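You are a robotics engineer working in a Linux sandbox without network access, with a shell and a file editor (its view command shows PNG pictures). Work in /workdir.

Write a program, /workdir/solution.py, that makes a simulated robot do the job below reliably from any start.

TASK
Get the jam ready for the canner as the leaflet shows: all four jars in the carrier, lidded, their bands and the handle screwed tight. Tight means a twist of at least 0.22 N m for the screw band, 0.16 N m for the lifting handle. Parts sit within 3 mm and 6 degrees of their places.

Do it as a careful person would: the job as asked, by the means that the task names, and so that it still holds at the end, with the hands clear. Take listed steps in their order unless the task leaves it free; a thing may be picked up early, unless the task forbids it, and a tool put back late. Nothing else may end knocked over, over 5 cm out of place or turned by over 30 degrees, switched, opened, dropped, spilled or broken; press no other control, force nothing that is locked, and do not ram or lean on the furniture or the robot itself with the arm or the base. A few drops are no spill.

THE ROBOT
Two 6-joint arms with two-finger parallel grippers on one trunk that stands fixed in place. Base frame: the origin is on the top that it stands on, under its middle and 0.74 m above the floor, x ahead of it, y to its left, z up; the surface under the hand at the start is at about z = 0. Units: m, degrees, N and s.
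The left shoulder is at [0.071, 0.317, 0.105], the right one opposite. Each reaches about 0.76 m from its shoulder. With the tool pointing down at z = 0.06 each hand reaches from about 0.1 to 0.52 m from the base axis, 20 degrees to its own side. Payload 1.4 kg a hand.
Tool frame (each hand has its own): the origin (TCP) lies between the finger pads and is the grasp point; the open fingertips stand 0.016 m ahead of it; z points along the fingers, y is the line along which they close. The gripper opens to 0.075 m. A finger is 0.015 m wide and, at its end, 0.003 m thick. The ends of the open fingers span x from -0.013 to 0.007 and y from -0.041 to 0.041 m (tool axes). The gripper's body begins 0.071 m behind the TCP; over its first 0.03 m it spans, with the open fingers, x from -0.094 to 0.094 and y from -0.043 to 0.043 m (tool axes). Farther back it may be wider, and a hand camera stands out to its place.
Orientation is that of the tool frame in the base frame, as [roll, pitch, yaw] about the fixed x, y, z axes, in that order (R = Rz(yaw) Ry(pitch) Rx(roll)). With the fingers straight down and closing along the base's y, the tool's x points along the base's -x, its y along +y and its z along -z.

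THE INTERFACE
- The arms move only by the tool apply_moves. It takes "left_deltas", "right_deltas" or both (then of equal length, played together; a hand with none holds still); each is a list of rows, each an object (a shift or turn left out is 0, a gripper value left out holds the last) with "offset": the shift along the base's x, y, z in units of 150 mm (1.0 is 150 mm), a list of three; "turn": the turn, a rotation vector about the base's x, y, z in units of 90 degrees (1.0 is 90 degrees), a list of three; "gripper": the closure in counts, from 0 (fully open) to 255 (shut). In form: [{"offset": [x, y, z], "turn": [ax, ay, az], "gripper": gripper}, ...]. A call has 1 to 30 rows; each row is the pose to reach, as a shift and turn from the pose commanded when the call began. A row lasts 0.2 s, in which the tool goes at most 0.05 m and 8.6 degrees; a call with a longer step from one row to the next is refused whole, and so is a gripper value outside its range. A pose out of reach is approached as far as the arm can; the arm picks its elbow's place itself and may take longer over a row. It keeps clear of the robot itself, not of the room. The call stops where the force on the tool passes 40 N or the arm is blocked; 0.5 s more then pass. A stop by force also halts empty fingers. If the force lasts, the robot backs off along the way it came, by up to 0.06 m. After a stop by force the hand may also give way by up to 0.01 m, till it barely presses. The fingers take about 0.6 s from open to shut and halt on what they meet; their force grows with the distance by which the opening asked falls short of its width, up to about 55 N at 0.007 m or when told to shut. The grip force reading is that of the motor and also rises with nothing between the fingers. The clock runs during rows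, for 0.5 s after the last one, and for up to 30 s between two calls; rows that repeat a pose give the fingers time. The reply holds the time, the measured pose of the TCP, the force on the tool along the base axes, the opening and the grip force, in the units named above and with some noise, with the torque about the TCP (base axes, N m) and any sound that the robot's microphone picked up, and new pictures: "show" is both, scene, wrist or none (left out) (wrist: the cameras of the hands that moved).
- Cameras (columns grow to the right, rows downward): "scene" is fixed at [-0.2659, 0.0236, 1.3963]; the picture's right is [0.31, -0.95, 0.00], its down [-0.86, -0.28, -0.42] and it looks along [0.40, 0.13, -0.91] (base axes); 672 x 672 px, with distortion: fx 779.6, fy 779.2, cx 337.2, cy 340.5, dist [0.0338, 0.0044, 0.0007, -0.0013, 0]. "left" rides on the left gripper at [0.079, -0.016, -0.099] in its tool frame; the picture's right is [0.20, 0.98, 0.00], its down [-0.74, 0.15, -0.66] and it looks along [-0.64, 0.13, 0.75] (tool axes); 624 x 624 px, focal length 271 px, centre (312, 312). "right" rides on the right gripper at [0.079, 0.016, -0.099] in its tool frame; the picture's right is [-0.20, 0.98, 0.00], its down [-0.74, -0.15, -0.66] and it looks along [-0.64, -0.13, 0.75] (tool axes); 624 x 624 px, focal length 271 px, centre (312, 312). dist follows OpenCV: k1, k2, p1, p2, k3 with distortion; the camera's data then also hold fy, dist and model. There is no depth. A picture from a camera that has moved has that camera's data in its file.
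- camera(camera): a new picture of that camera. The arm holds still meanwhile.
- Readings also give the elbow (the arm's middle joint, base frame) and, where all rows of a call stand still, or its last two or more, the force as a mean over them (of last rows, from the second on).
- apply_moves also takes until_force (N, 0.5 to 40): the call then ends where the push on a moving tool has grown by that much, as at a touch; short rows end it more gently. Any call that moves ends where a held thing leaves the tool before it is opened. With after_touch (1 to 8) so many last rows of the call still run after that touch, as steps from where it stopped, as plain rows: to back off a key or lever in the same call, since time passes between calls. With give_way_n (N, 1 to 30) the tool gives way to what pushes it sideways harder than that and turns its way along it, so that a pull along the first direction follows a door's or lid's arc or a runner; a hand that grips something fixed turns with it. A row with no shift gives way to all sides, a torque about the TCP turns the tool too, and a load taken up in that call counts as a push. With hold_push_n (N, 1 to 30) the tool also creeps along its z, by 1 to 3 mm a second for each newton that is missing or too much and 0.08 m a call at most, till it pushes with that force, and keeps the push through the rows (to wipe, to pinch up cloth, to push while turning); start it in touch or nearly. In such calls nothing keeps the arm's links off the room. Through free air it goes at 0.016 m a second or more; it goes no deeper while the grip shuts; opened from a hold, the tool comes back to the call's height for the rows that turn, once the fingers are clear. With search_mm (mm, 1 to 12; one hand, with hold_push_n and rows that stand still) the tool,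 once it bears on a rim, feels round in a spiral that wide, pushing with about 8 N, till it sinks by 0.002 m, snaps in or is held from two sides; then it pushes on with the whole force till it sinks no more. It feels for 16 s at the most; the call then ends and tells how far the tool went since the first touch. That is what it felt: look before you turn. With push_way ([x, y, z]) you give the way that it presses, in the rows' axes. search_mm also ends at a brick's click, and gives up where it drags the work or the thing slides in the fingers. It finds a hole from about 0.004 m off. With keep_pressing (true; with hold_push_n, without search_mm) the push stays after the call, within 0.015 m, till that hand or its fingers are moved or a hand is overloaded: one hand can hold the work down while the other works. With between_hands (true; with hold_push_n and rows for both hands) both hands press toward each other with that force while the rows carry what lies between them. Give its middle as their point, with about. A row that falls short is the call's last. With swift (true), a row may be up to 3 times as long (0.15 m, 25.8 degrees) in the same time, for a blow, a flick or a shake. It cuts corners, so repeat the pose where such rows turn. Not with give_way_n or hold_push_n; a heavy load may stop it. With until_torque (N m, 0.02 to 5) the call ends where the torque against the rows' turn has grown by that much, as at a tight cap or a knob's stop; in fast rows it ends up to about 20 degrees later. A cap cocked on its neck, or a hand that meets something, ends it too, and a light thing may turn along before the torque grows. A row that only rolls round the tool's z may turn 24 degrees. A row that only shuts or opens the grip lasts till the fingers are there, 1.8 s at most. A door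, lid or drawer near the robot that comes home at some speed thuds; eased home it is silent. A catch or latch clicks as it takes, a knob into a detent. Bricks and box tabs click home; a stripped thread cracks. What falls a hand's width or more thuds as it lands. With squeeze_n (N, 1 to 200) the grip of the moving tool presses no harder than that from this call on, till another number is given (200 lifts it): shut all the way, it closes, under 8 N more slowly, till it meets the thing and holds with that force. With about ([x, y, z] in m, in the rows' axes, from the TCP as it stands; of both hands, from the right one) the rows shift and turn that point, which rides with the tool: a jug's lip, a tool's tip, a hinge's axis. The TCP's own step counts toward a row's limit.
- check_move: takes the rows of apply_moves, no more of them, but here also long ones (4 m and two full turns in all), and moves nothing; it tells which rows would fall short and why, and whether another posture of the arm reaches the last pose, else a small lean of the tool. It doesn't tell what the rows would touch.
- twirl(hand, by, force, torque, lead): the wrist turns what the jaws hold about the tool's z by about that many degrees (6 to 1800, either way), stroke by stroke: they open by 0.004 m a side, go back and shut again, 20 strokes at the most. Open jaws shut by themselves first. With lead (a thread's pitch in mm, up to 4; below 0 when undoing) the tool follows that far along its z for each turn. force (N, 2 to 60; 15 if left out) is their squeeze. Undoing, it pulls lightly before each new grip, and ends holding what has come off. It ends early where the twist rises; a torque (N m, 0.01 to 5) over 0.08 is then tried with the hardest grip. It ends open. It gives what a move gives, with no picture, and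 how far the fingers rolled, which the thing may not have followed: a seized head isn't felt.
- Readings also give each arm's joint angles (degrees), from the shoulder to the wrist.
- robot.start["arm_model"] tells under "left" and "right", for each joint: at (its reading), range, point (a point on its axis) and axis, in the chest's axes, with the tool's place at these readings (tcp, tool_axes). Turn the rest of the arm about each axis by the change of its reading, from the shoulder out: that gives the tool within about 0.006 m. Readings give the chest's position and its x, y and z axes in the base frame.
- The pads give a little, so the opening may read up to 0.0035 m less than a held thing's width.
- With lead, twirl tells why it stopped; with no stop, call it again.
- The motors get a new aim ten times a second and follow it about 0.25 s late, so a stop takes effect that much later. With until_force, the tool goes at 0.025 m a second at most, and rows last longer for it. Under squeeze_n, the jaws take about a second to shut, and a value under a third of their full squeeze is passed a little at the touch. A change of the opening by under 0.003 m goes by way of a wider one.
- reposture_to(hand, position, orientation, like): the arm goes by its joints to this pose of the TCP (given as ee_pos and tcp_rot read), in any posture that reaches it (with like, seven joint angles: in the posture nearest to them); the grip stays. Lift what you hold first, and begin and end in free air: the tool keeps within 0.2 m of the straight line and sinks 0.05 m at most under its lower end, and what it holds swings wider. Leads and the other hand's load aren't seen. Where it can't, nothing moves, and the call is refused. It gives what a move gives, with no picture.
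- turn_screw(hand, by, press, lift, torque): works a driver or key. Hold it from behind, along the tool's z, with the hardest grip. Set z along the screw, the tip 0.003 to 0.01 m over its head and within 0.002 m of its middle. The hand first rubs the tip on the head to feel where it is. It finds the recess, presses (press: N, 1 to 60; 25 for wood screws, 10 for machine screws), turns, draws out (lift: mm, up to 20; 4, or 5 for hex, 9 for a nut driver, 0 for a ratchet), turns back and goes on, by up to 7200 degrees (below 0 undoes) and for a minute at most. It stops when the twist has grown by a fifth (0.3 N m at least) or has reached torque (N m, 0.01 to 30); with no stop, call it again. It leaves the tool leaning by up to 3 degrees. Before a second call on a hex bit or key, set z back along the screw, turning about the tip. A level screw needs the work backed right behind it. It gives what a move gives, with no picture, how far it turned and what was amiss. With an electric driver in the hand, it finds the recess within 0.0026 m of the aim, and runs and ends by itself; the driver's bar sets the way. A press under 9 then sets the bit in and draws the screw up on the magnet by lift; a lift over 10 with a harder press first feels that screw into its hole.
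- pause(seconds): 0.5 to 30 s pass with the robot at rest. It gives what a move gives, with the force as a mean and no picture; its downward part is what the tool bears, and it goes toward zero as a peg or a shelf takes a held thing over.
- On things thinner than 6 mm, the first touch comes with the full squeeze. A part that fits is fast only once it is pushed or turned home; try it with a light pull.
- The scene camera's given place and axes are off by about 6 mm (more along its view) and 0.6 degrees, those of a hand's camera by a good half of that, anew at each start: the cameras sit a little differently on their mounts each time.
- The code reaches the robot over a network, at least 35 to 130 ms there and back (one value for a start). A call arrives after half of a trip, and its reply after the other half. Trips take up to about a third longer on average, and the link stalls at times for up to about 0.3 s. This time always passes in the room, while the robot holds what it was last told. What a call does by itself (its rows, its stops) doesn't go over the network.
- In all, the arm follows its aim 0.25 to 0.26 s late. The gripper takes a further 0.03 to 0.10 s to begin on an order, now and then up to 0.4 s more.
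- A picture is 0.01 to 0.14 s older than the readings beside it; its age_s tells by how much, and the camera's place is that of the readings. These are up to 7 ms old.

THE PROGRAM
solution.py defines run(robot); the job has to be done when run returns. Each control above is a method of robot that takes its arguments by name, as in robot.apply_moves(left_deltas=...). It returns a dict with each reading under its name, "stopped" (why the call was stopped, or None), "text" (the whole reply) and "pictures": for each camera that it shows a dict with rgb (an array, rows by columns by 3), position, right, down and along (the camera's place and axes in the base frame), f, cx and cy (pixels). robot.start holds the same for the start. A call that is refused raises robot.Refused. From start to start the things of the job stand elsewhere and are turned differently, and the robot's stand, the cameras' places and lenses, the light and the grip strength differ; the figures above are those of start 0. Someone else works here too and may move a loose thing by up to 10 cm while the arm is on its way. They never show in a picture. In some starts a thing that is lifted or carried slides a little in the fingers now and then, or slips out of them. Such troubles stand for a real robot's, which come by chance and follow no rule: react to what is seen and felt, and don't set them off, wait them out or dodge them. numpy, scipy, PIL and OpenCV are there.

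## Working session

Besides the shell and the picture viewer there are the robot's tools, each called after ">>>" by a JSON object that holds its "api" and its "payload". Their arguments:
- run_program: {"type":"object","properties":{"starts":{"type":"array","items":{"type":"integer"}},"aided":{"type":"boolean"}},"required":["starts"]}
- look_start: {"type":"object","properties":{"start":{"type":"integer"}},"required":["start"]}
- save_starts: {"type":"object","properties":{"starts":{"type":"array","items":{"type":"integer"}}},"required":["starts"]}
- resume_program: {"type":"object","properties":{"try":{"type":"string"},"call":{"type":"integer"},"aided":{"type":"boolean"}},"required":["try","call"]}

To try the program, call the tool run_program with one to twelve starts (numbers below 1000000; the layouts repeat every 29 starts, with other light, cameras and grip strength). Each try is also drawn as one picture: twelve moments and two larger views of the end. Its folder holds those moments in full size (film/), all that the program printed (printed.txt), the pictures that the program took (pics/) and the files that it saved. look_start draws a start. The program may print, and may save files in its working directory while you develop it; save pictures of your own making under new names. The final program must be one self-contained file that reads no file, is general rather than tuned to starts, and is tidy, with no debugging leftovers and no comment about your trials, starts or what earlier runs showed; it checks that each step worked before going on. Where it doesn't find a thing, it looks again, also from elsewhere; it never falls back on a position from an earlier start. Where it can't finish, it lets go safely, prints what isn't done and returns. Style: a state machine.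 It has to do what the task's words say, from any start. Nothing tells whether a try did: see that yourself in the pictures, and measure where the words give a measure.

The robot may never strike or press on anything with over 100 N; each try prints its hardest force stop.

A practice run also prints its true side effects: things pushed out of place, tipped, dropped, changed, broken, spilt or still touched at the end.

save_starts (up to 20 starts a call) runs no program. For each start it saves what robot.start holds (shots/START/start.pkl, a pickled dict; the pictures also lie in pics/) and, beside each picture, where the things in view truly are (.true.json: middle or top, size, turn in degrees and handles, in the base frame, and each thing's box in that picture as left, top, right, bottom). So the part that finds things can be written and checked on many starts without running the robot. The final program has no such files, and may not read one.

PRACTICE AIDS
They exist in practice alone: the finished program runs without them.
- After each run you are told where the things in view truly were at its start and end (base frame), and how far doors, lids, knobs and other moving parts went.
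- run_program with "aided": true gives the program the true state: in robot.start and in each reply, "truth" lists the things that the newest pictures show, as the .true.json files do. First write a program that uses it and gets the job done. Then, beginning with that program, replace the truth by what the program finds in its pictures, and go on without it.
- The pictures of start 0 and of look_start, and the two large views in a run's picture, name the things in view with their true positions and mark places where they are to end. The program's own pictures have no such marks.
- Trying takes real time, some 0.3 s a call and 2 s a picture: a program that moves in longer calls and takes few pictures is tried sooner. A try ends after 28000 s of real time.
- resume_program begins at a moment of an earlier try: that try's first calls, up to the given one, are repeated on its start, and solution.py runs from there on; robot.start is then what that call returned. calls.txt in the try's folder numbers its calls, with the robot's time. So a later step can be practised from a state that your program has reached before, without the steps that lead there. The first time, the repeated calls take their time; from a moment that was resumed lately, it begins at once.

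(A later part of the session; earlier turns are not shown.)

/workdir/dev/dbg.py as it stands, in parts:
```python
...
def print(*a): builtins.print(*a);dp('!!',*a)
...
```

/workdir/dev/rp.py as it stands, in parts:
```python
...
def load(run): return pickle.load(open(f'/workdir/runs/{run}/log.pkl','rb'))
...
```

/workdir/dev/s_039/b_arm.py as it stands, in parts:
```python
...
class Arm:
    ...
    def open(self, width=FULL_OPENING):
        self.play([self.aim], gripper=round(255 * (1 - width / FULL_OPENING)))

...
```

```bash
cd /workdir/runs/039_start1056/pics; python - <<'P'
import json,glob,numpy as np,cv2
fs=sorted(f for f in glob.glob('*_right.json'))
for f in fs:
    d=json.load(open(f));print(f,np.round(d['position'],3),np.round(d['along'],2),np.round(d['right'],2))
sel=['218','219','222','223','225','228','230','233','235','238','239','240']
ims=[cv2.resize(cv2.imread(s+'_right.png'),(400,400)) for s in sel]
for im,s in zip(ims,sel): cv2.putText(im,s,(5,25),0,.8,(0,255,255),2)
cv2.imwrite('/tmp/m0.png',np.vstack([np.hstack(ims[i:i+4]) for i in (0,4,8)]))
P
```

```text
000_right.json [ 0.321 -0.279  0.229] [ 0.63 -0.13 -0.77] [0.21 0.98 0.01]
030_right.json [ 0.141 -0.08   0.268] [ 0.5   0.76 -0.42] [-0.8   0.59  0.1 ]
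031_right.json [ 0.342 -0.263  0.226] [ 0.    0.9  -0.44] [-0.98  0.09  0.18]
033_right.json [ 0.163 -0.11   0.248] [ 0.47  0.79 -0.39] [-0.82  0.55  0.13]
036_right.json [ 0.004 -0.148  0.225] [ 0.86  0.09 -0.5 ] [-0.12  0.99 -0.03]
037_right.json [ 0.163 -0.112  0.26 ] [ 0.36  0.57 -0.73] [-0.81  0.58  0.06]
038_right.json [ 0.119 -0.22   0.26 ] [ 0.4   0.54 -0.74] [-0.76  0.65  0.07]
040_right.json [ 0.229 -0.141  0.284] [ 0.66  0.54 -0.52] [-0.57  0.81  0.11]
041_right.json [ 0.304 -0.287  0.283] [ 0.84 -0.11 -0.53] [0.18 0.98 0.09]
043_right.json [ 0.146 -0.286  0.26 ] [ 0.66 -0.1  -0.74] [0.2  0.98 0.04]
044_right.json [ 0.149 -0.368  0.261] [ 0.23 -0.63 -0.74] [0.95 0.32 0.02]
046_right.json [ 0.252 -0.442  0.285] [ 0.52 -0.68 -0.52] [0.82 0.57 0.07]
218_right.json [ 0.425 -0.15   0.186] [ 0.84  0.24 -0.49] [-0.21  0.97  0.11]
219_right.json [ 0.414 -0.158  0.102] [ 0.86  0.24 -0.46] [-0.21  0.97  0.11]
222_right.json [ 0.415 -0.159  0.133] [ 0.86  0.24 -0.45] [-0.21  0.97  0.11]
223_right.json [ 0.304 -0.359  0.255] [ 0.57  0.68 -0.46] [-0.69  0.7   0.19]
225_right.json [ 0.486 -0.236  0.137] [ 0.37  0.87 -0.32] [-0.85  0.45  0.26]
228_right.json [ 0.486 -0.237  0.144] [ 0.37  0.87 -0.33] [-0.85  0.46  0.25]
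230_right.json [ 0.202 -0.084  0.262] [ 0.8  -0.31 -0.51] [ 0.35  0.94 -0.03]
233_right.json [ 0.202 -0.086  0.275] [ 0.79 -0.31 -0.52] [ 0.35  0.94 -0.02]
235_right.json [ 0.441 -0.152  0.149] [ 0.82  0.22 -0.52] [-0.19  0.98  0.11]
238_right.json [ 0.439 -0.153  0.154] [ 0.81  0.22 -0.55] [-0.19  0.98  0.1 ]
239_right.json [ 0.307 -0.354  0.243] [ 0.55  0.69 -0.48] [-0.69  0.69  0.22]
240_right.json [ 0.235 -0.138  0.289] [ 0.65  0.53 -0.55] [-0.57  0.82  0.11]
243_right.json [ 0.479 -0.225  0.138] [ 0.51  0.78 -0.36] [-0.75  0.61  0.25]
246_right.json [ 0.476 -0.222  0.148] [ 0.5   0.78 -0.38] [-0.76  0.61  0.25]
247_right.json [ 0.208 -0.078  0.259] [ 0.81 -0.3  -0.51] [ 0.34  0.94 -0.01]
250_right.json [ 0.205 -0.082  0.274] [ 0.8  -0.31 -0.52] [ 0.35  0.94 -0.02]
252_right.json [ 0.436 -0.151  0.163] [ 0.84  0.22 -0.5 ] [-0.19  0.98  0.11]
256_right.json [ 0.434 -0.153  0.168] [ 0.82  0.21 -0.53] [-0.18  0.98  0.1 ]
257_right.json [ 0.276 -0.356  0.252] [ 0.55  0.69 -0.48] [-0.68  0.7   0.23]
258_right.json [ 0.138 -0.193  0.265] [ 0.39  0.53 -0.75] [-0.75  0.66  0.08]
259_right.json [ 0.229 -0.142  0.287] [ 0.65  0.53 -0.54] [-0.56  0.82  0.12]
261_right.json [ 0.44  -0.148  0.118] [ 0.76  0.19 -0.62] [-0.18  0.98  0.09]
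264_right.json [ 0.44  -0.148  0.114] [ 0.75  0.19 -0.64] [-0.18  0.98  0.08]
265_right.json [ 0.204 -0.049  0.262] [ 0.83 -0.22 -0.5 ] [0.26 0.96 0.01]
269_right.json [ 0.204 -0.05   0.273] [ 0.83 -0.23 -0.51] [ 0.26  0.96 -0.  ]
271_right.json [ 0.437 -0.151  0.189] [ 0.88  0.24 -0.41] [-0.2   0.97  0.13]
274_right.json [ 0.436 -0.151  0.191] [ 0.87  0.24 -0.44] [-0.2   0.97  0.13]
275_right.json [ 0.269 -0.373  0.249] [ 0.6   0.63 -0.49] [-0.61  0.76  0.23]
276_right.json [ 0.108 -0.243  0.261] [ 0.46  0.5  -0.74] [-0.7   0.72  0.05]
277_right.json [ 0.182 -0.18   0.31 ] [ 0.67  0.53 -0.52] [-0.57  0.82  0.11]
279_right.json [ 0.438 -0.17   0.145] [ 0.74  0.35 -0.58] [-0.36  0.93  0.11]
283_right.json [ 0.437 -0.17   0.147] [ 0.72  0.35 -0.6 ] [-0.36  0.93  0.11]
284_right.json [ 0.196 -0.083  0.262] [ 0.82 -0.3  -0.49] [ 0.34  0.94 -0.  ]
287_right.json [ 0.194 -0.088  0.278] [ 0.81 -0.29 -0.51] [0.34 0.94 0.  ]
289_right.json [ 0.431 -0.151  0.146] [ 0.79  0.2  -0.58] [-0.19  0.98  0.08]
292_right.json [ 0.427 -0.151  0.148] [ 0.75  0.19 -0.63] [-0.19  0.98  0.07]
293_right.json [ 0.321 -0.355  0.249] [ 0.56  0.68 -0.47] [-0.69  0.7   0.2 ]
296_right.json [ 0.314 -0.352  0.264] [ 0.56  0.67 -0.49] [-0.69  0.7   0.18]
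299_right.json [ 0.43  -0.066  0.154] [ 0.78 -0.42 -0.46] [0.47 0.88 0.01]
302_right.json [ 0.427 -0.068  0.162] [ 0.77 -0.42 -0.49] [ 0.48  0.88 -0.  ]
303_right.json [ 0.263 -0.204  0.269] [ 0.8   0.26 -0.54] [-0.25  0.96  0.1 ]
306_right.json [ 0.259 -0.205  0.285] [ 0.79  0.26 -0.55] [-0.25  0.96  0.09]
308_right.json [ 0.438 -0.168  0.138] [ 0.74  0.36 -0.57] [-0.36  0.93  0.11]
311_right.json [ 0.435 -0.17   0.144] [ 0.7   0.34 -0.63] [-0.36  0.93  0.11]
312_right.json [ 0.159 -0.094  0.269] [ 0.84 -0.22 -0.5 ] [0.26 0.97 0.  ]
313_right.json [ 0.115 -0.222  0.26 ] [ 0.41  0.54 -0.73] [-0.75  0.66  0.06]
315_right.json [ 0.185 -0.183  0.31 ] [ 0.67  0.53 -0.52] [-0.56  0.82  0.12]
317_right.json [ 0.422 -0.089  0.192] [ 0.89 -0.26 -0.38] [0.3  0.95 0.04]
318_right.json [ 0.406 -0.093  0.071] [ 0.89 -0.26 -0.38] [0.3  0.95 0.05]
319_right.json [ 0.418 -0.088  0.08 ] [ 0.9  -0.26 -0.36] [0.3  0.95 0.06]
325_right.json [ 0.417 -0.088  0.074] [ 0.89 -0.26 -0.37] [0.3  0.95 0.06]
327_right.json [0.182 0.012 0.072] [ 0.93 -0.06 -0.36] [0.07 1.   0.02]
334_right.json [0.186 0.011 0.092] [ 0.93 -0.07 -0.36] [0.09 1.   0.02]
```

View /tmp/m0.png

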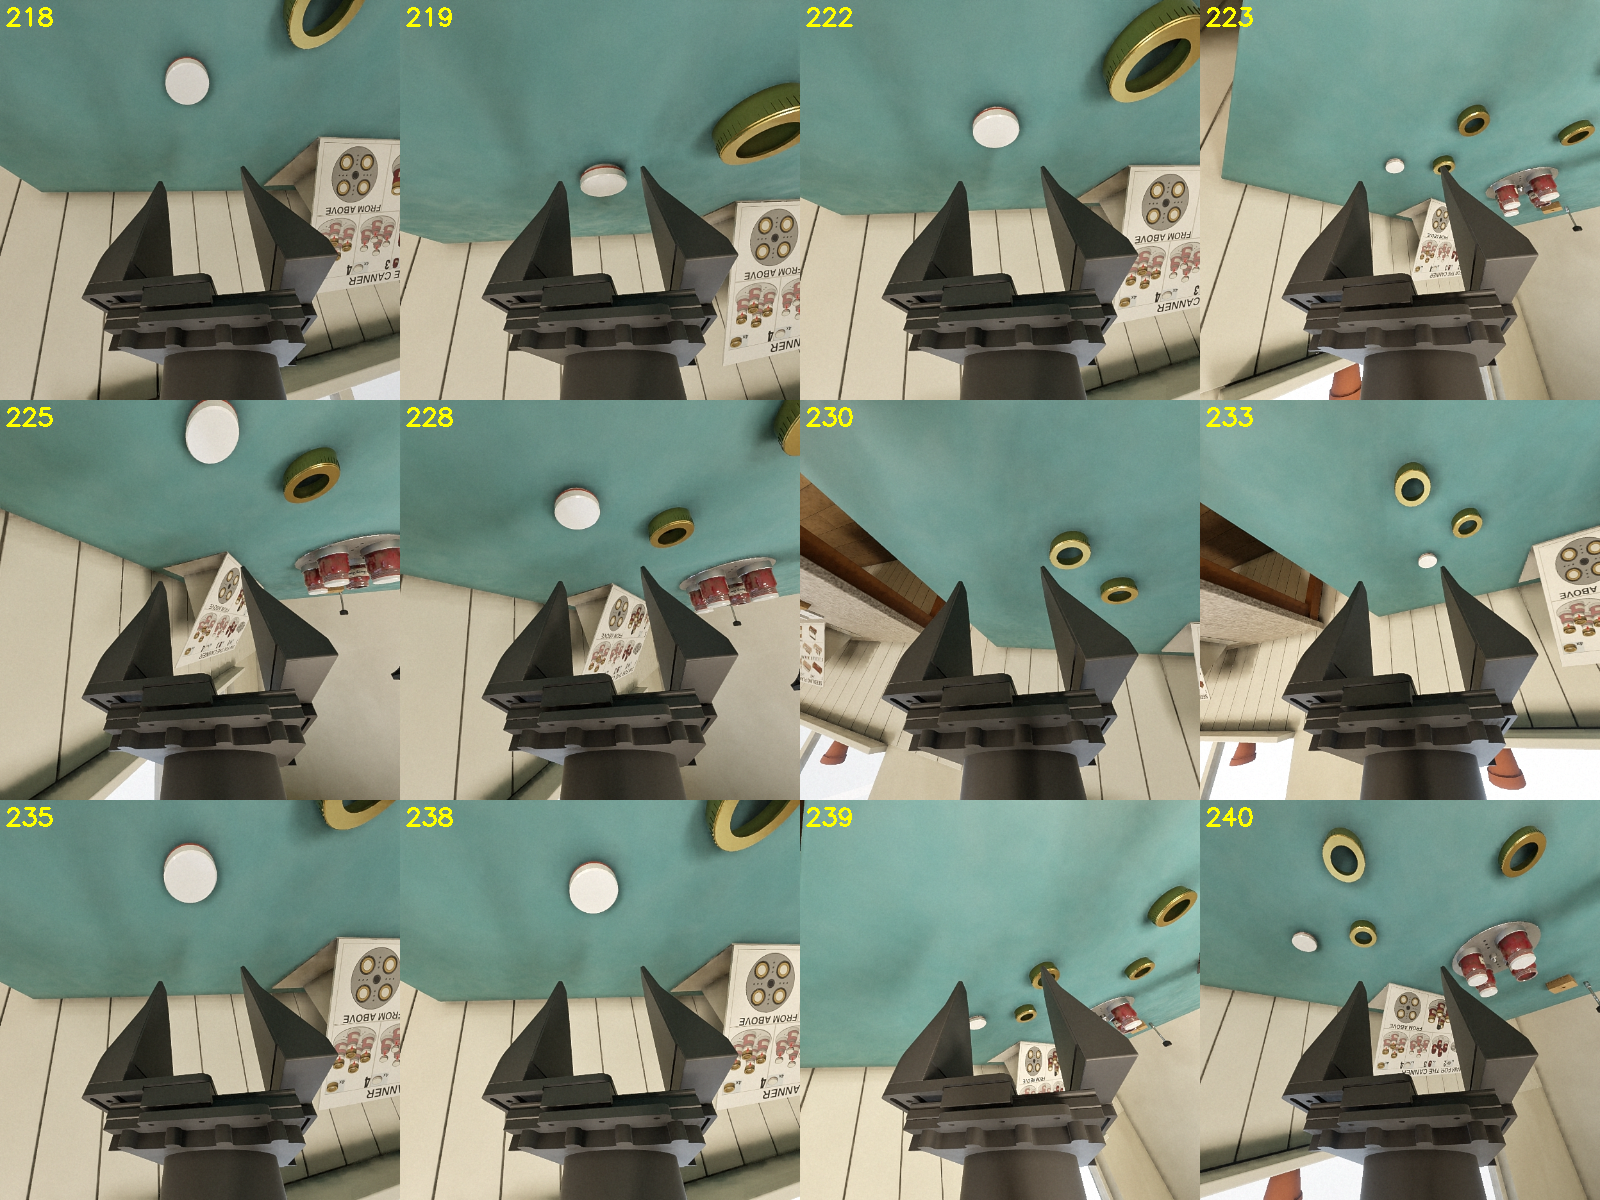

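```bash
cd /workdir/dev; sed -n 905,1275p ../solution.py
```

```text
# ---------------------------------------------------------------- planning

LEANS, ROLLS = rad([-34, -24, -12, 0, 8, 15, 22, 29, 35]), rad(np.arange(-130, 131, 10))
STEEP_LEANS, SIDEWAYS = rad(np.arange(-50, 56, 5)), rad([-90, -80, 80, 90])   # for a part that has fallen over
LIFT = 0.015        # how far a part is raised before it is carried off
RELAY_COST = 1.0    # the bother of setting a part down on the way, ...
DEAD_END_COST = 40  # ... and of doing so where it can't go on to a seat at once
PUSH_BELOW = 0.038  # how far under the grip a side push must act for a jar not to tip
STEP = rad(10)      # between the headings of a stroke


@dataclass
class Errand:
    """One part's way from the table to its seat, or to a spot where it can be fetched better."""
    arm: Arm
    thing: Thing
    lean: float             # of the hand while the part is upright in it
    pick_heading: float
    place_heading: float
    seat: int = None
    spot: np.ndarray = None
    tip: float = 0.0        # how far the part is to lie tipped on the spot
    stroke: tuple = None    # the headings between which the hand can turn the part, clockwise, ...
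    firm_stroke: tuple = None   # ... and those between which it can also push it ...
    side: float = 0.0       # ... with this force along the line of closing
    cost: float = 0.0
    attempts: int = 0
    misses: int = 0         # how often the part didn't go in
    turned: float = 0.0     # how far the part has been screwed on
    placed: bool = False    # whether it has been set down at its target
    caught: bool = False    # whether a pull has shown that its thread holds
    tight: bool = False
    idle_twists: dict = field(default_factory=dict)

    def pick_pose(self, foot):
        return grip_pose(self.thing.kind, foot, self.pick_heading, self.lean - self.thing.tip(self.pick_heading))

    def run_left(self):
        """How far the part is still to be turned before the first firm stroke."""
        return self.thing.kind.thread.free_run - np.ptp(self.firm_stroke) - self.turned

    def level(self):
        """The height of the seated part's foot, as far as it has been screwed down."""
        kind = self.thing.kind
        return max(kind.rest - kind.thread.pitch * self.turned / rad(360), kind.home) if self.turned else kind.rest

    def overrun(self):
        """Whether the part has been turned far beyond where it should have come tight."""
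        return self.turned and self.turned > self.thing.kind.thread.free_run + rad(400)

    def shorten_firm_stroke(self):
        """Leave the present heading out of it, if enough remains on one side."""
        first, last = self.firm_stroke
        steps = round((first - self.place_heading) / STEP)
        rest = max((first, first - (steps - 2) * STEP), (first - (steps + 2) * STEP, last), key=lambda ends: ends[0] - ends[1])
        if 3.5 * STEP < rest[0] - rest[1] < first - last:
            self.firm_stroke = rest

    def hover(self):
        """How far over its target the part is brought before the last look."""
        return 0.012 + (0 if self.seat is None else self.thing.kind.entry - self.thing.kind.rest)


def grip_pose(kind, foot, heading, lean):
    axes = attitude(heading, lean)
    return foot + UP * kind.grip_height - axes[..., 2] * kind.pad, axes


def opening(kind):
    """How far the jaws stand open round a part."""
    return 2 * kind.radius + 0.018


def clear_of(kind):
    """The rise from gripping a part till the fingertips are just over it."""
    return kind.height - kind.grip_height + 0.016 - kind.pad + 0.01


def seat_wrench(arm, kind, q, press, side):
    """The force and torque at the TCP that push a seated part sideways and press it down as far as the shoulder bears."""
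    axes = arm.pose(q)[1]
    push, unit = (np.concatenate([force, np.cross(axes[..., 2] * kind.pad - UP * PUSH_BELOW, force)], -1)
                  for force in np.broadcast_arrays(side * axes[..., 1], -UP))
    most = (MOST_STRAIN[1] - arm.strain(q, push)[..., 1]) / abs(arm.strain(q, unit)[..., 1])
    return push + np.minimum(press, most)[..., None] * unit


def reach_cost(arm, point):
    """An arm that is stretched out is less exact and less strong."""
    return (max(span(point - arm.base) - 0.36, 0) / 0.08) ** 2


def stance_of(arm, position, axes):
    """A pose as its radius and bearing from the arm's base, its height, its roll from that bearing and its lean."""
    heading, lean = heading_and_lean(axes)
    offset = position - arm.base
    return np.array([span(offset), bearing(offset), position[2], wrap(heading - bearing(offset)), lean])


def pose_of(arm, stance):
    radius, angle, height, roll, lean = np.moveaxis(np.asarray(stance), -1, 0)
    return arm.base + polar(radius, angle, height), attitude(angle + roll, lean)


def hand_balls(arm, width, load=None):
    """The hand, and the part that it holds as (kind, foot, axes), as balls in tool axes: x, y, z and radius."""
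    balls = [(0.08, -0.018 * arm.side, -0.096, 0.018), (0.045, -0.008 * arm.side, -0.106, 0.012), (-0.044, 0, -0.14, 0.035)]
    balls += [(x, y, -0.086, 0.016) for x in (-0.08, -0.056, -0.032, -0.008) for y in (-0.03, 0, 0.03)]
    for side, part in product((1, -1), np.linspace(0, 1, 6)):
        corners = finger_corners(width, side)
        back, back_outside, front, front_outside = corners[:4] + part * (corners[4:] - corners[:4])
        balls += [(*point, 0) for point in (back, back_outside, front, front_outside, (back_outside + front) / 2)]
    if load:
        kind, foot, axes = load
        points = np.vstack([polar(radius, np.arange(10) * np.pi / 5, height) for radius, height in kind.rings])
        balls += [(*point, 0) for point in foot + points @ axes.T]
        balls += [(*(foot + axes[:, 2] * height), 0.007) for height in np.linspace(0.007, kind.height - 0.007, 5)]
    return np.array(balls)


def own_room(arm, q, balls):
    """The hand's distance from where the robot would stop it before its own arm, an arm's foot or the mast."""
    (shoulder, elbow, _, _, position), axes = chain(arm.base, q)
    hand = position[..., None, :] + balls[:, :3] @ undo(axes)
    gaps = [norm(hand - (shoulder + part * (elbow - shoulder))[..., None, :], axis=-1) - radius
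            for part, radius in ((0, 0.053), (0.25, 0.04), (0.5, 0.04), (0.75, 0.04))]
    gaps += [(abs(hand - base) - [0.046, 0.112, 0.08]).max(-1) for base in (arm.base, arm.other.base)]
    gaps += [np.maximum(span(hand) - radius, hand[..., 2] - height) for _, _, radius, height in MAST]
    return (np.min(gaps, 0) - balls[:, 3]).min(-1)


def raised(arm, stance, height, spare=4.0):
    """The stance moved straight up to that height, or as far as the arm reaches."""
    stances = np.tile(stance, (21, 1))
    stances[:, 2] = np.linspace(stance[2], max(height, stance[2]), 21)
    return stances[np.cumprod(margin(arm.joints(*pose_of(arm, stances[1:]))) > spare).sum()]


def leg(arm, start, goal, by_joints=False):
    """Joint angles on the way from one stance to another, the last twice so that the corner isn't cut."""
    out, round_, up, roll, lean = goal - start
    count = max(norm([out, round_ * max(start[0], goal[0]), up]) / 0.024, norm([round_ + roll, lean]) / rad(6), abs(round_) / rad(5))
    parts = np.r_[np.linspace(0, 1, int(count) + 2)[1:], 1][:, None] if count > 0.05 else np.zeros((0, 1))
    if by_joints:
        first, last = arm.joints(*pose_of(arm, [start, goal]))
        return first + parts * (last - first)
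    return arm.joints(*pose_of(arm, start + parts * (goal - start)))


class Planner:
    """Finds grips, routes and errands that the arms can reach and that keep clear of everything."""

    def __init__(self, world):
        self.world, self.liked_roll, self.setbacks = world, 0.0, Counter()
        self.clearance = 0.004  # the least room round the hand where it grips

    def room(self, arm, position, axes, balls, but=None, spare=3.0):
        """For each pose, the least distance of the hand and arm from all else; negative if it can't be reached."""
        q = arm.joints(position, axes)
        shoulder, elbow, forearm, wrist, _ = chain(arm.base, q)[0]
        links = [a + part * (b - a) for a, b in ((shoulder, elbow), (elbow, forearm), (forearm, wrist))
                 for part in (0.25, 0.5, 0.75, 1)]
        hand = position[..., None, :] + balls[:, :3] @ undo(axes)
        points, radii = np.concatenate([hand, np.stack(links, -2)], -2), np.r_[balls[:, 3], [0.035] * len(links)]
        gaps = np.full(points.shape[:-1], 1.0)
        for x, y, radius, height in [*self.world.posts(but), (*arm.other.base[:2], 0.07, 1)]:
            aside = np.sqrt((points[..., 0] - x) ** 2 + (points[..., 1] - y) ** 2) - radius
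            gaps = np.minimum(gaps, np.maximum(aside, points[..., 2] - height))
        if self.world.leaflet:
            edge, turn = self.world.leaflet
            depth, along, height = np.moveaxis((points - edge) @ about(2, turn), -1, 0)
            before = height * np.sin(LEAFLET_LEAN) - depth * np.cos(LEAFLET_LEAN)
            gaps = np.minimum(gaps, np.max([before, abs(along) - LEAFLET_WIDTH / 2, height - LEAFLET_HEIGHT], 0) - 0.008)
        return np.where(margin(q) > spare, np.minimum((gaps - radii).min(-1), own_room(arm, q, balls)), -1.0)

    def route(self, arm, start, goal, load=None, but=None):
        """Joint angles from one stance to another: up, across and down, and with a load no higher than need be; or None.

        Where the wrist can't keep a level line of closing all the way, an empty hand goes across by its joints.
        """
        balls = hand_balls(arm, 2 * load[0].radius if load else arm.width, load)
        margins = margin(arm.joints(*pose_of(arm, [start, goal])))
        if margins[1] < 0:
            return None
        spare = min(margins.min() - 1.5, 3)
        needed = np.clip(self.room(arm, *pose_of(arm, [start, goal]), balls, but, spare).min() - 0.002, -0.05, 0.006)
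        lowest = max(start[2], goal[2], 0.045 + norm(load[1]) if load else 0.165)
        best, cheapest = None, np.inf
        for by_joints, height in product([False] if load else [False, True], lowest + np.array([0, 0.015, 0.03, 0.05, 0.075, 0.1])):
            ends = [raised(arm, stance, height) for stance in (start, goal)]
            arcs = [[[radius, angle, height, 0 if by_joints else roll, lean if load else max(lean, rad(22))]
                     for _, angle, _, roll, lean in ends] for radius in (0.2, 0.28, 0.36)]
            swings = [[end + [0, np.clip(other[1] - end[1], -0.6, 0.6), 0, 0, 0]] for end, other in (ends, ends[::-1])]
            for bends in ([], *arcs, *swings):
                stops = np.array([ends[0], *bends, ends[1]])
                across = [leg(arm, a, b, by_joints) for a, b in zip(stops, stops[1:])]
                path = np.vstack([leg(arm, start, ends[0]), *across, leg(arm, ends[1], goal), arm.joints(*pose_of(arm, goal))])
                positions, axes = arm.pose(path)
                steps = norm(np.diff(positions, axis=0, prepend=[pose_of(arm, start)[0]]), axis=1)
                if steps.sum() + by_joints < cheapest:
                    gaps = self.room(arm, positions, axes, balls, but, spare)
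                    cost = (steps * (1 + (np.clip(0.025 - gaps, 0, None) / 0.005) ** 2)).sum() + by_joints
                    sinks = arm.pose(np.vstack(across))[0][:, 2].min(initial=1) < stops[:, 2].min() - 0.015
                    if gaps.min() > needed and not sinks and cost < cheapest:
                        best, cheapest = path, cost
        return best

    def lookout(self, arm, point, roll, lean=None, height=0.21):
        """The free stance, higher than all the parts, from which the hand's camera has a point of the table best in view."""
        lean = np.interp(span(point - arm.base), [0.2, 0.5], rad([9, 25])) if lean is None else lean
        stances = np.array(list(product(np.linspace(0.17, 0.35, 7), rad(np.arange(-80, 81, 5)),
                                        np.linspace(0.165, height, 4), [roll], [lean])))
        position, axes = pose_of(arm, stances)
        way, sight = point - position - axes @ arm.mount[0], axes @ arm.mount[1] @ [0, -0.37, 0.93]
        costs = norm(way / norm(way, axis=1, keepdims=True) - sight, axis=1) - 4 * stances[:, 2]
        return stances[(costs + 9 * (self.room(arm, position, axes, hand_balls(arm, arm.width)) < 0.025)).argmin()]

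    def grips(self, arm, kind, foot, leans=LEANS, rolls=ROLLS):
        """For each lean, how awkward it is to grip a part standing there, and the best heading to do it from."""
        headings, balls = bearing(foot - arm.base) + rolls, hand_balls(arm, opening(kind))
        position, axes = grip_pose(kind, foot + UP * np.array([0, clear_of(kind)])[:, None, None, None], headings, leans[:, None])
        spare, body = margin(arm.joints(position, axes)).min(0), balls[balls[:, 2] < -0.05]
        least = self.room(arm, position, axes, balls, foot).min(0) if spare.max() > 3 else spare * 0
        over_table = position[0, ..., 2] + (axes[..., 2, :] @ body[:, :3].T - body[:, 3]).min(-1)
        costs = (4 * np.clip(1 - least / 0.02, 0, 1) ** 2 + 3 * np.clip(1 - spare / 16, 0, 1)
                 + 0.4 * (rolls - self.liked_roll) ** 2 + 5 * (leans[:, None] - rad(15)) ** 2)
        costs[(least < self.clearance) | (spare < 4.3) | (over_table < 0.012)] = np.inf
        return costs.min(1), headings[costs.argmin(1)]

    def can_grip(self, errand):
        """Whether the hand still has room to go down on the errand's part."""
        arm, kind, foot = errand.arm, errand.thing.kind, self.world.foot(errand.thing)
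        poses = errand.pick_pose(foot + UP * np.array([[0], [clear_of(kind)]]))
        return self.room(arm, *poses, hand_balls(arm, opening(kind)), foot, spare=2).min() > self.clearance - 0.002

    def strokes(self, arm, kind, foot, lean):
        """How the hand can screw a part on, as fields of an errand, or None."""
        headings = bearing(foot - arm.base) + np.arange(9, -10, -1) * STEP
        position, axes = grip_pose(kind, foot, headings, lean)
        q, balls = arm.joints(position, axes), hand_balls(arm, opening(kind))
        free = (self.room(arm, position, axes, balls, foot) > 0.008) & (margin(q) > 6)

        def longest_run(press, side, most):
            wrench = seat_wrench(arm, kind, q, press, side)
            strain, most_lag = arm.strain(q, wrench), MOST_LAG + LAG_PER_NEWTON * norm(wrench[:, :3], axis=1)
            loads = np.c_[abs(strain / MOST_STRAIN), norm(arm.pose(q + strain)[0] - position, axis=1) / most_lag]
            aims = arm.joints(position - UP * SAG * press, axes) + strain
            able = free & (own_room(arm, aims, balls) > 0.009) & (margin(aims) > 2) & (loads.max(1) < 1.01)
            runs = [np.arange(first, min(first + most + 1, first + np.cumprod(able[first:]).sum())) for first in range(len(q))]
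            run = max(runs, key=lambda run: len(run) - (loads[run] ** 2).sum() / 100)
            return len(run) - (loads[run] ** 2).sum() / 100, tuple(headings[run[[0, -1]]]) if len(run) > 5 else None, side

        stroke = longest_run(kind.thread.press, 0, 18)[1]
        firm_runs = [longest_run(kind.thread.firm_press, share * kind.thread.side, 9) for share in (1, -1, 0.85, -0.85)]
        _, firm_stroke, side = max(firm_runs, key=lambda run: run[0] + 1.5 * abs(run[2]) if run[1] else -1)
        return stroke and firm_stroke and {"stroke": stroke, "firm_stroke": firm_stroke, "side": side}

    def seatings(self, arm, kind):
        """The ways for an arm to put a part on the carrier: cost, number of the lean and the errand's second half."""
        ways, feet = [], {number: self.world.seat(kind, number) + UP * kind.rest for number in self.world.empty_seats(kind)}
        for number, foot in feet.items():
            far_first = 15 * max(span(other - arm.base) - span(foot - arm.base) for other in feet.values()) * (kind is JAR)
            for lean, (cost, heading) in enumerate(zip(*self.grips(arm, kind, foot))):
                ending = {"place_heading": heading, "seat": number}
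                if not np.isfinite(cost) or kind.thread and not (strokes := self.strokes(arm, kind, foot, LEANS[lean])):
                    continue
                if kind.thread:
                    cost += 3 / np.ptp(strokes["stroke"]) + 1 / np.ptp(strokes["firm_stroke"])
                    cost += (kind.thread.side - abs(strokes["side"])) / 2
                    ending.update(strokes)
                if kind is HANDLE:
                    ending["place_heading"] = np.clip(self.world.lane(np.mean(strokes["stroke"])), *strokes["stroke"][::-1])
                ways.append((cost + far_first + reach_cost(arm, foot), lean, ending))
        return ways

    def settings(self, arm, kind, spot):
        """The same for putting it down on the table."""
        return [(cost, lean, {"place_heading": heading, "spot": spot})
                for lean, (cost, heading) in enumerate(zip(*self.grips(arm, kind, spot))) if np.isfinite(cost)]

    def easiest(self, things, endings):
        """The easiest errand for one of these parts that has a route, of the endings listed by arm; or None."""
        errands = []
        for thing, (arm, ways) in product(things, endings.items()):
            source = self.world.foot(thing)
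            costs, headings = self.grips(arm, thing.kind, source)
            for cost, lean, ending in ways:
                errand = Errand(arm, thing, LEANS[lean], headings[lean], **ending)
                errand.cost = (cost + costs[lean] + reach_cost(arm, source) / 4 + 2 * span(source - self.target(errand))
                               - 3 * thing.clearest + self.setbacks[thing.kind, arm, errand.lean])
                errands.append(errand)
        return self.cheapest_with_route(errands)

    def cheapest_with_route(self, errands):
        for errand in sorted((errand for errand in errands if np.isfinite(errand.cost)), key=lambda errand: errand.cost)[:24]:
            arm, kind, source = errand.arm, errand.thing.kind, self.world.foot(errand.thing)
            (position, axes), (foot, turn) = errand.pick_pose(source), self.world.pose(errand.thing)
            over = grip_pose(kind, self.target(errand) + UP * errand.hover(), errand.place_heading, errand.lean - errand.tip)
            if self.route(arm, stance_of(arm, position + UP * LIFT, axes), stance_of(arm, *over),
                          (kind, axes.T @ (foot - position), axes.T @ turn), source) is not None:
                return errand
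        return None

    def rescue(self, thing):
        """The errand that stands a fallen part up or else lays it down across an arm's reach, for the next one; or None."""
        kind, source, errands = thing.kind, self.world.foot(thing), []
        for arm, heading in product(self.world.arms, thing.pointing + np.array([0, np.pi])):
            picks = self.grips(arm, kind, source, STEEP_LEANS, wrap(np.array([heading]) - bearing(source - arm.base)))[0]
            leans = STEEP_LEANS + thing.tip(heading)
            for tip, rolls, cost in ((0.0, ROLLS, 0), (thing.tip(heading), SIDEWAYS, DEAD_END_COST)) if picks.min() < np.inf else ():
                for spot in self.free_spots([arm], kind.grip_height + 0.01 if tip else 0.05):
                    spot = at(spot, thing.level if tip else 0)
                    costs, headings = self.grips(arm, kind, spot, leans - tip, rolls)
                    best = (picks + costs).argmin()
                    errands.append(Errand(arm, thing, leans[best], heading, headings[best], spot=spot, tip=tip,
                                          cost=cost + picks[best] + costs[best] + self.setbacks[kind, arm, leans[best]]))
        return self.cheapest_with_route(errands)

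    def target(self, errand):
        kind = errand.thing.kind
        return errand.spot if errand.seat is None else self.world.seat(kind, errand.seat) + UP * kind.rest

    def free_spots(self, arms, room=0.045):
        """A few spots of bare table with room around them, the handiest for these arms first."""
        bare = cv2.distanceTransform(np.uint8(self.world.bare), cv2.DIST_L2, 3)[::4, ::4] * CELL
        spots, chosen = GRID[::4, ::4], []
        gaps = np.min([bare] + [span(spots - [x, y, 0]) - radius for x, y, radius, _ in self.world.posts()], 0)
        costs = np.max([abs(span(spots - arm.base) - 0.29) for arm in arms], 0) + 2 * np.clip(0.08 - gaps, 0, None)
        usable = (gaps > room) & (spots[..., 0] > 0.1)
        for spot in spots[usable][np.argsort(costs[usable])][:300]:
            if len(chosen) < 5 and all(span(spot - other) > 0.05 for other in chosen):
                chosen.append(spot)
        return chosen

    def errand(self, kind):
        """Take a part of this kind to the carrier or, if that is easier, first to a handier spot; or None."""
        things, arms = self.world.standing(kind), self.world.arms
        if rescue := next(filter(None, map(self.rescue, self.world.fallen(kind))), None):
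            return rescue
        seatings = {arm: self.seatings(arm, kind) for arm in arms}
        if not any(seatings.values()):
            return None
        errands = [self.easiest(things, seatings)]
        for group in (arms, arms[:1], arms[1:]):
            for spot in self.free_spots(group):
                picks = {arm: self.grips(arm, kind, spot)[0] + reach_cost(arm, spot) / 4 + 2 * span(spot - self.world.centre())
                         for arm in arms}
                onward = min(DEAD_END_COST, *(cost + picks[arm][lean] for arm in arms for cost, lean, _ in seatings[arm]))
                if onward < DEAD_END_COST or not any(errands):
                    if relay := self.easiest(things, {arm: self.settings(arm, kind, spot) for arm in group}):
                        relay.cost += onward + RELAY_COST
                        errands.append(relay)
        return min(filter(None, errands), key=lambda errand: errand.cost, default=None)

    def redirect(self, errand, to_seat):
        """The errand with a new ending for the part in the hand: on a seat again, or else on the table."""
        arm, kind = errand.arm, errand.thing.kind
        if tip := errand.thing.tip(errand.pick_heading):
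            return replace(errand, spot=self.world.foot(errand.thing), place_heading=errand.pick_heading, tip=tip)
        ways = self.seatings(arm, kind) if to_seat else []
        if not any(LEANS[lean] == errand.lean for _, lean, _ in ways):
            spots = self.free_spots([arm]) + ([] if errand.thing.level else [self.world.foot(errand.thing)])
            ways = [way for spot in spots for way in self.settings(arm, kind, spot)]
        endings = [ending for _, lean, ending in sorted(ways, key=lambda way: way[0]) if LEANS[lean] == errand.lean]
        if not endings:
            return errand
        ending = endings[0 if "seat" in endings[0] else errand.attempts % len(endings)]
        return replace(errand, **{"seat": None, "spot": None, "stroke": None, "firm_stroke": None, **ending})
```

```bash
cd /workdir/dev; cat dbg.py; cat build.sh; cat rp.py; cat x.py; ./build.sh dev x.py
```

```text
# ================= debugging tail (development only)
import pickle,builtins,traceback,base64,zlib,os,time as _time,copy
np.set_printoptions(precision=1,suppress=True,linewidth=220)
_out=open('out.txt','w');_log=[];_T={};_G={'calls':0,'time':0,'views':[],'last':None}
def dp(*a): builtins.print(*a,file=_out,flush=True)
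def print(*a): builtins.print(*a);dp('!!',*a)
TN={'jar carrier':CARRIER,'jam jar':JAR,'jar lid':LID,'screw band':BAND,'lifting handle':HANDLE}
def tr(kind,p):
    c=[t for t in (_G['last'] or {}).get('truth',[]) if TN.get(t['name']) is kind]
    if not c: return None
    t=min(c,key=lambda t:span(np.array(t['centre'])-p));f=np.array(t['centre'])-UP*{CARRIER:.013,JAR:.035,LID:.0075,BAND:.0105,HANDLE:.062}[kind]
    return (f,t['tilt'],t['yaw']) if span(f-p)<.06 else None
class Spy:
    def __init__(s,r): s.r=r;s.Refused=r.Refused;s.start=r.start
    def __getattr__(s,n):
        def f(**k):
            _G['calls']+=1;o=getattr(s.r,n)(**k)
            if 'time' in o and 'left_ee_pos' in o: _G['time']=o['time']
            if o.get('pictures'): _G['last']=o
            _log.append((n,k,{x:v for x,v in o.items() if x!='pictures'}))
            ex=[l for l in o['text'].split('\n') if l.strip() and not l.startswith(('left_','right_','chest','time','left joints','right joints','truth','picture'))]
            if ex and not (len(ex)==1 and ex[0].startswith('stops so far')): dp('    text',_G['calls'],ex)
            return o
        return f
_V=View.__init__
def _vi(s,arm,pic):
    _V(s,arm,pic);_G['views'].append(dict(call=_G['calls'],hand=arm.name,q=s.q,width=arm.width,jpg=cv2.imencode('.png',pic['rgb'][:440])[1] if KEEP else None,f=pic['f'],truth=_G['last'].get('truth'),x=arm.belief.x.copy(),state=_G.get('state'),mount=arm.mount,table=arm.table_colour,job=_G['info']()))
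View.__init__=_vi
def truth_seat(kind,n,W):
    c=tr(CARRIER,W.centre())
    if c is None: return None
    S=[at(c[0],0)+polar(0 if kind is HANDLE else .066,rad(c[2]+45+90*k)) for k in range(4)]
    return min(S,key=lambda s:span(s-W.seat(kind,n)))
def snap(job,state):
    W=job.world;keep=[(t,t.seen_in) for t in W.loose];j=copy.copy(job)
    class P(pickle.Pickler):
        def persistent_id(s,o): return 'robot' if isinstance(o,Spy) else 'view' if isinstance(o,View) else ('kind',o.name) if isinstance(o,Kind) else ('cls',o.__name__) if isinstance(o,type) and o.__name__ in('Job','World','Arm','Belief','Planner','Errand','Thing') else None
    import io;b=io.BytesIO();P(b).dump(job)
    open(f"snap_{_G['calls']:04d}_{state}.b64",'w').write(base64.b64encode(zlib.compress(b.getvalue())).decode())
def unsnap(s,robot):
    class U(pickle.Unpickler):
        def persistent_load(s,p): return robot if p=='robot' else 'view' if p=='view' else globals()[p[1]] if p[0]=='cls' else globals()[p[1].upper()]
    import io;return U(io.BytesIO(zlib.decompress(base64.b64decode(s)))).load()
def wrap_state(name):
    f=getattr(Job,name)
    def g(s):
        _G['state']=name;W=s.world
        if name in('choose','engage','carry','tighten'): snap(s,name)
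        if STOP and STOP(s,name): return None
        n=f(s);e=s.errand;m=''
        try:
            if name=='calibrate' or name=='survey':
                for a in W.arms:
                    x=W.belief.x[a.errors];sd=np.sqrt(np.diag(W.belief.cov)[a.errors]);m+=f'\n   {a.name[0]} {deg(x[:6])} {x[6:12]*1e3} sd {deg(sd[:6])} {sd[6:12]*1e3}'
                m+=f'\n   missing {W.missing()} n {len(W.loose)} C {W.centre()*1e3} leaflet {W.leaflet and (W.leaflet[0]*1e3,deg(W.leaflet[1]))}'
            elif name=='choose' and e and n==s.approach:
                f0=W.foot(e.thing);t=s.planner.target(e);a=e.arm
                m=f'=== {e.thing.kind.name} {a.name} lean {deg(e.lean):.0f} from {f0[:2]*1e3} r{span(f0-a.base)*1e3:.0f} roll {deg(e.pick_heading-bearing(f0-a.base)):.0f} to {e.seat} {t[:2]*1e3} r{span(t-a.base)*1e3:.0f} roll {deg(e.place_heading-bearing(t-a.base)):.0f} stroke {e.stroke and deg(np.array([*e.stroke,*e.firm_stroke])-bearing(t-a.base))} {e.side} cost {e.cost:.1f}'
            elif name=='approach':
                t=tr(e.thing.kind,W.foot(e.thing));m=f'seen-true {t and (W.foot(e.thing)-t[0])*1e3}'
            elif name in('lift','carry') and W.held:
                p,R=W.carried(*e.arm.pose());t=tr(W.held,p);g=W.belief.x[W.grip]
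                m=f'w {e.arm.width} grip {g[:3]*1e3} tilt {deg(g[3:5]-[0,e.lean])} sd {np.sqrt(np.diag(W.belief.cov)[W.grip[:3]])*1e3} held {_G.get("held")}'
                if t:
                    if name=='carry' and e.seat is not None and (S:=truth_seat(W.held,e.seat,W)) is not None: m+=f' REL {((p-W.seat(W.held,e.seat))-(t[0]-S))*1e3} dots {_G.get("dots") is _G["view"]} car {W.carrier_seen_in is _G["view"]}'
                    else: m+=f' abs {(p-t[0])*1e3}'
                    m+=f' truetilt {t[1]}'
            elif name=='place' and W.held:
                m=f'off {(W.carried(*e.arm.pose())[0]-s.planner.target(e))*1e3} F {e.arm.force} -> {n.__name__}'
            elif name=='check' and e.seat is not None:
                k=e.thing.kind;p=at(s.planner.target(e),k.home);t=tr(k,p);S=truth_seat(k,e.seat,W);M=_G.pop('M',None)
                m=f'share {_G.pop("sh",None)} measured {M and ((M[0]-p)*1e3,bool(M[1]))} true {t and S is not None and ((t[0]-at(S,k.home))*1e3,t[1])} {yaws(s)}'
            elif name in('screw','regrip','tighten','engage'):
                m=f'turned {deg(e.turned):.0f} w {e.arm.width} '+' '.join(_G.pop('tw',[]))
            elif name=='tug': m=f'{_G.pop("ln",None)}'
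            elif name=='recover': m=f'-> {n.__name__}'
        except Exception: m=traceback.format_exc()
        dp(f"[{_G['calls']} {_G['time']:.0f}s] {name}",m)
        return n
    g.__name__=name;setattr(Job,name,g)
for _n in ('start seek_carrier calibrate survey choose approach grasp lift carry place engage screw tug regrip tighten release check refit recover finish '+MORE).split(): wrap_state(_n)
_fd=World.fit_dots
def _fd2(s,v,*a):
    r=_fd(s,v,*a)
    if r: _G['dots']=v
    return r
World.fit_dots=_fd2
_fh=World.find_held
def _fh2(s,v): _G['view']=v;r=_fh(s,v);_G['held']=r;return r
World.find_held=_fh2
def yaws(s):
    e=s.errand;k=e.thing.kind
    if not k.thread: return ''
    p=s.planner.target(e);a=tr(k,p);b=tr(JAR if k is BAND else CARRIER,p)
    return f'yaw {a and a[2]} below {b and b[2]} diff {a and b and (a[2]-b[2])%360}'
_turn=Job.turn
def _turn2(s,angle,press=0,side=0,**k):
    a=s.errand.arm;K=s.errand.thing.kind
    if YAWS and _G['state']=='tighten' and not press and 'truth' in _G['last']:
        s.robot.camera(camera=a.name);p=s.planner.target(s.errand);c=tr(CARRIER,s.world.centre());j=tr(JAR,p);S=truth_seat(K,s.errand.seat,s.world)
        _G.setdefault('tw',[]).append(yaws(s)+f' car {c and (c[0][:2]*1e3,c[2])} jar {j and S is not None and ((j[0]-S)*1e3,j[1])} gaps {deg(a.aim-a.q)}')
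    _turn(s,angle,press,side,**k)
    if press>5:
        off=(s.world.carried(*a.pose())[0]-s.planner.target(s.errand))*1e3
        _G.setdefault('tw',[]).append(f'[{deg(s.errand.turned):.0f} {a.force[2]:.0f}/{span(a.force):.0f} M{a.moment[2]:.2f} z{off[2]:.0f}]')
Job.turn=_turn2
_me=View.measure
def _me2(s,k,f): _G['M']=_me(s,k,f);return _G['M']
View.measure=_me2
_sh=View.shows
def _sh2(s,k,f): _G['sh']=round(float(s.share(s.colours[k.colour],f+UP*k.grip_height,k.radius)),2);return _sh(s,k,f)
View.shows=_sh2
_ln=Arm.line
def _ln2(s,p,R,*a,**k):
    z=s.pose()[0][2];r=_ln(s,p,R,*a,**k)
    if _G['state']=='tug': _G['ln']=(round((s.pose()[0][2]-z)*1e3,1),s.force)
    return r
Arm.line=_ln2
_settle=Arm.settle
def _settle2(s,p,R,w):
    c=_G['calls'];e0=(s.pose()[0]-p)*1e3;_settle(s,p,R,w)
    if VERB or _G['calls']-c>3: dp('     settle',e0,'->',(s.pose()[0]-p)*1e3,deg(rotvec(s.pose()[1]@R.T)),_G['calls']-c)
Arm.settle=_settle2
def run(robot):
    spy=Spy(robot);_G['last']=robot.start
    try:
        if SNAP:
            _G['calls']=CALL0;job=unsnap(SNAP,spy);job.__dict__.setdefault('doubts',[]);first=getattr(job,FIRST);job.start=first
            for a in job.world.arms: a.read(robot.start)
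        else: job=Job(spy)
        _G['info']=lambda:(job.errand and job.errand.thing.kind.name,job.errand and job.errand.seat,job.world.held and job.world.held.name)
        if HOOK: HOOK(job)
        job.run()
    except Exception: dp(traceback.format_exc());raise
    finally: pickle.dump((_log,_G['views']),open('log.pkl','wb'));dp('END calls',_G['calls'],'time',_G['time'],'cpu',_time.process_time())
#!/bin/bash
# build.sh            -> final file;  build.sh dev [extra.py] -> with the debugging tail
cd /workdir/dev
cat s/a_geom.py s/a2_kinds.py s/b_arm.py s/c_view.py s/d_world.py s/e_plan.py s/f_job.py > ../solution.py
if [ "$1" = dev ]; then
  echo "KEEP=True;YAWS=VERB=False;SNAP=STOP=HOOK=None;MORE=''" >> ../solution.py
  [ -n "$2" ] && cat "$2" >> ../solution.py
  cat dbg.py >> ../solution.py
fi
python -m py_compile ../solution.py && wc -l ../solution.py
# helpers to replay logged views offline
exec(open('lib.py').read())
import pickle,types,base64,zlib,io,glob
_st=pickle.load(open('/workdir/shots/0/start.pkl','rb'))
def load(run): return pickle.load(open(f'/workdir/runs/{run}/log.pkl','rb'))
def job_at(run,call):
    f=[f for f in sorted(glob.glob(f'/workdir/runs/{run}/snap_*')) if int(f.split('snap_')[1][:4])<=call][-1]
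    class U(pickle.Unpickler):
        def persistent_load(s,p): return None if p=='robot' else 'view' if p=='view' else globals()[p[1]] if p[0]=='cls' else globals()[p[1].upper()]
    return U(io.BytesIO(zlib.decompress(base64.b64decode(open(f).read())))).load()
def view_of(W,v):
    a=[a for a in W.arms if a.name==v['hand']][0];a.q=v['q'];a.slack=np.zeros(6);a.width=v['width'];a.mount=v['mount'];a.table_colour=v['table']
    im=cv2.imdecode(v['jpg'],1);im=np.pad(im,((0,624-len(im)),(0,0),(0,0)))
    return View(a,dict(rgb=im,f=v['f'],cx=312,cy=312)),im
def true_of(v,kind):
    return [(np.array(t['centre'])-UP*{CARRIER:.013,JAR:.035,LID:.0075,BAND:.0105,HANDLE:.062}[kind],t['tilt'],t['yaw']) for t in v['truth'] if TN.get(t['name']) is kind]
VERB=True;YAWS=True
1834 ../solution.py
```

```bash
cd /workdir/dev; echo "VERB=True" > x2.py; ./build.sh dev x2.py
```

```text
1834 ../solution.py
```

>>> {"api": "run_program", "payload": {"starts": [1056], "aided": true}}

```text
start 1056: the program ran to its end; ended at 1282 s after 517 calls; force stops 0; side effects: none; picture: runs/040_start1056/film.png
truly, at the start (base frame, m): jar carrier middle [0.364, 0.301, 0.013], turned -105.0 degrees; jam jar middle [0.492, 0.562, 0.035], turned -157.0 degrees; jar lid middle [0.277, -0.137, 0.008], turned 125.0 degrees; jam jar middle [0.155, 0.493, 0.035], turned -50.0 degrees; jar lid middle [0.535, -0.111, 0.008], turned 70.0 degrees; jam jar middle [0.32, 0.484, 0.035], turned -133.0 degrees; jar lid middle [0.407, 0.095, 0.008], turned 141.0 degrees; jam jar middle [0.085, 0.581, 0.035], turned 72.0 degrees; jar lid middle [0.288, -0.011, 0.008], turned 147.0 degrees; screw band middle [0.151, -0.029, 0.011], turned -91.0 degrees; screw band middle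 [0.458, -0.019, 0.011], turned -116.0 degrees; screw band middle [0.35, -0.092, 0.011], turned -179.0 degrees; screw band middle [0.218, 0.111, 0.011], turned 42.0 degrees; lifting handle middle [0.272, 0.802, 0.062], turned 107.0 degrees; leaflet middle [0.689, 0.344, 0.133], turned -87.0 degrees; handle holder middle [0.323, 0.69, 0.014], turned -90.0 degrees
truly, at the end (base frame, m): jar carrier middle [0.365, 0.301, 0.013], turned -106.0 degrees; jam jar middle [0.307, 0.269, 0.04], turned -87.0 degrees; jar lid middle [0.423, 0.334, 0.077], turned -55.0 degrees; jam jar middle [0.398, 0.244, 0.04], turned -14.0 degrees; jar lid middle [0.332, 0.359, 0.077], turned -109.0 degrees; jam jar middle [0.424, 0.334, 0.04], turned -52.0 degrees; jar lid middle [0.398, 0.245, 0.077], turned -88.0 degrees; jam jar middle [0.332, 0.359, 0.04], turned 92.0 degrees; jar lid middle [0.307, 0.269, 0.077], turned -59.0 degrees; screw band middle [0.398, 0.244, 0.075], turned -16.0 degrees; screw band middle [0.332, 0.359, 0.075], turned -78.0 degrees; screw band middle [0.424, 0.334, 0.075], turned -108.0 degrees; screw band middle [0.307, 0.269, 0.075], turned 96.0 degrees; lifting handle middle [0.365, 0.301, 0.084], turned -39.0 degrees; handle holder middle [0.323, 0.69, 0.014], turned -90.0 degrees
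approach: the lid isn't where it was
recover: the right arm was stopped: stopped in row 17 (right hand): the arm was blocked; the commanded pose is now the measured one
carry: the carrier isn't seen where it was
regrip: the left arm was stopped: out of reach
The handle may not be screwed tight.
refit: no clear route for the left arm
The handle may not be screwed tight.
refit: no clear route for the left arm
The handle may not be screwed tight.
refit: no clear route for the left arm
Not done: a handle may not sit right
```

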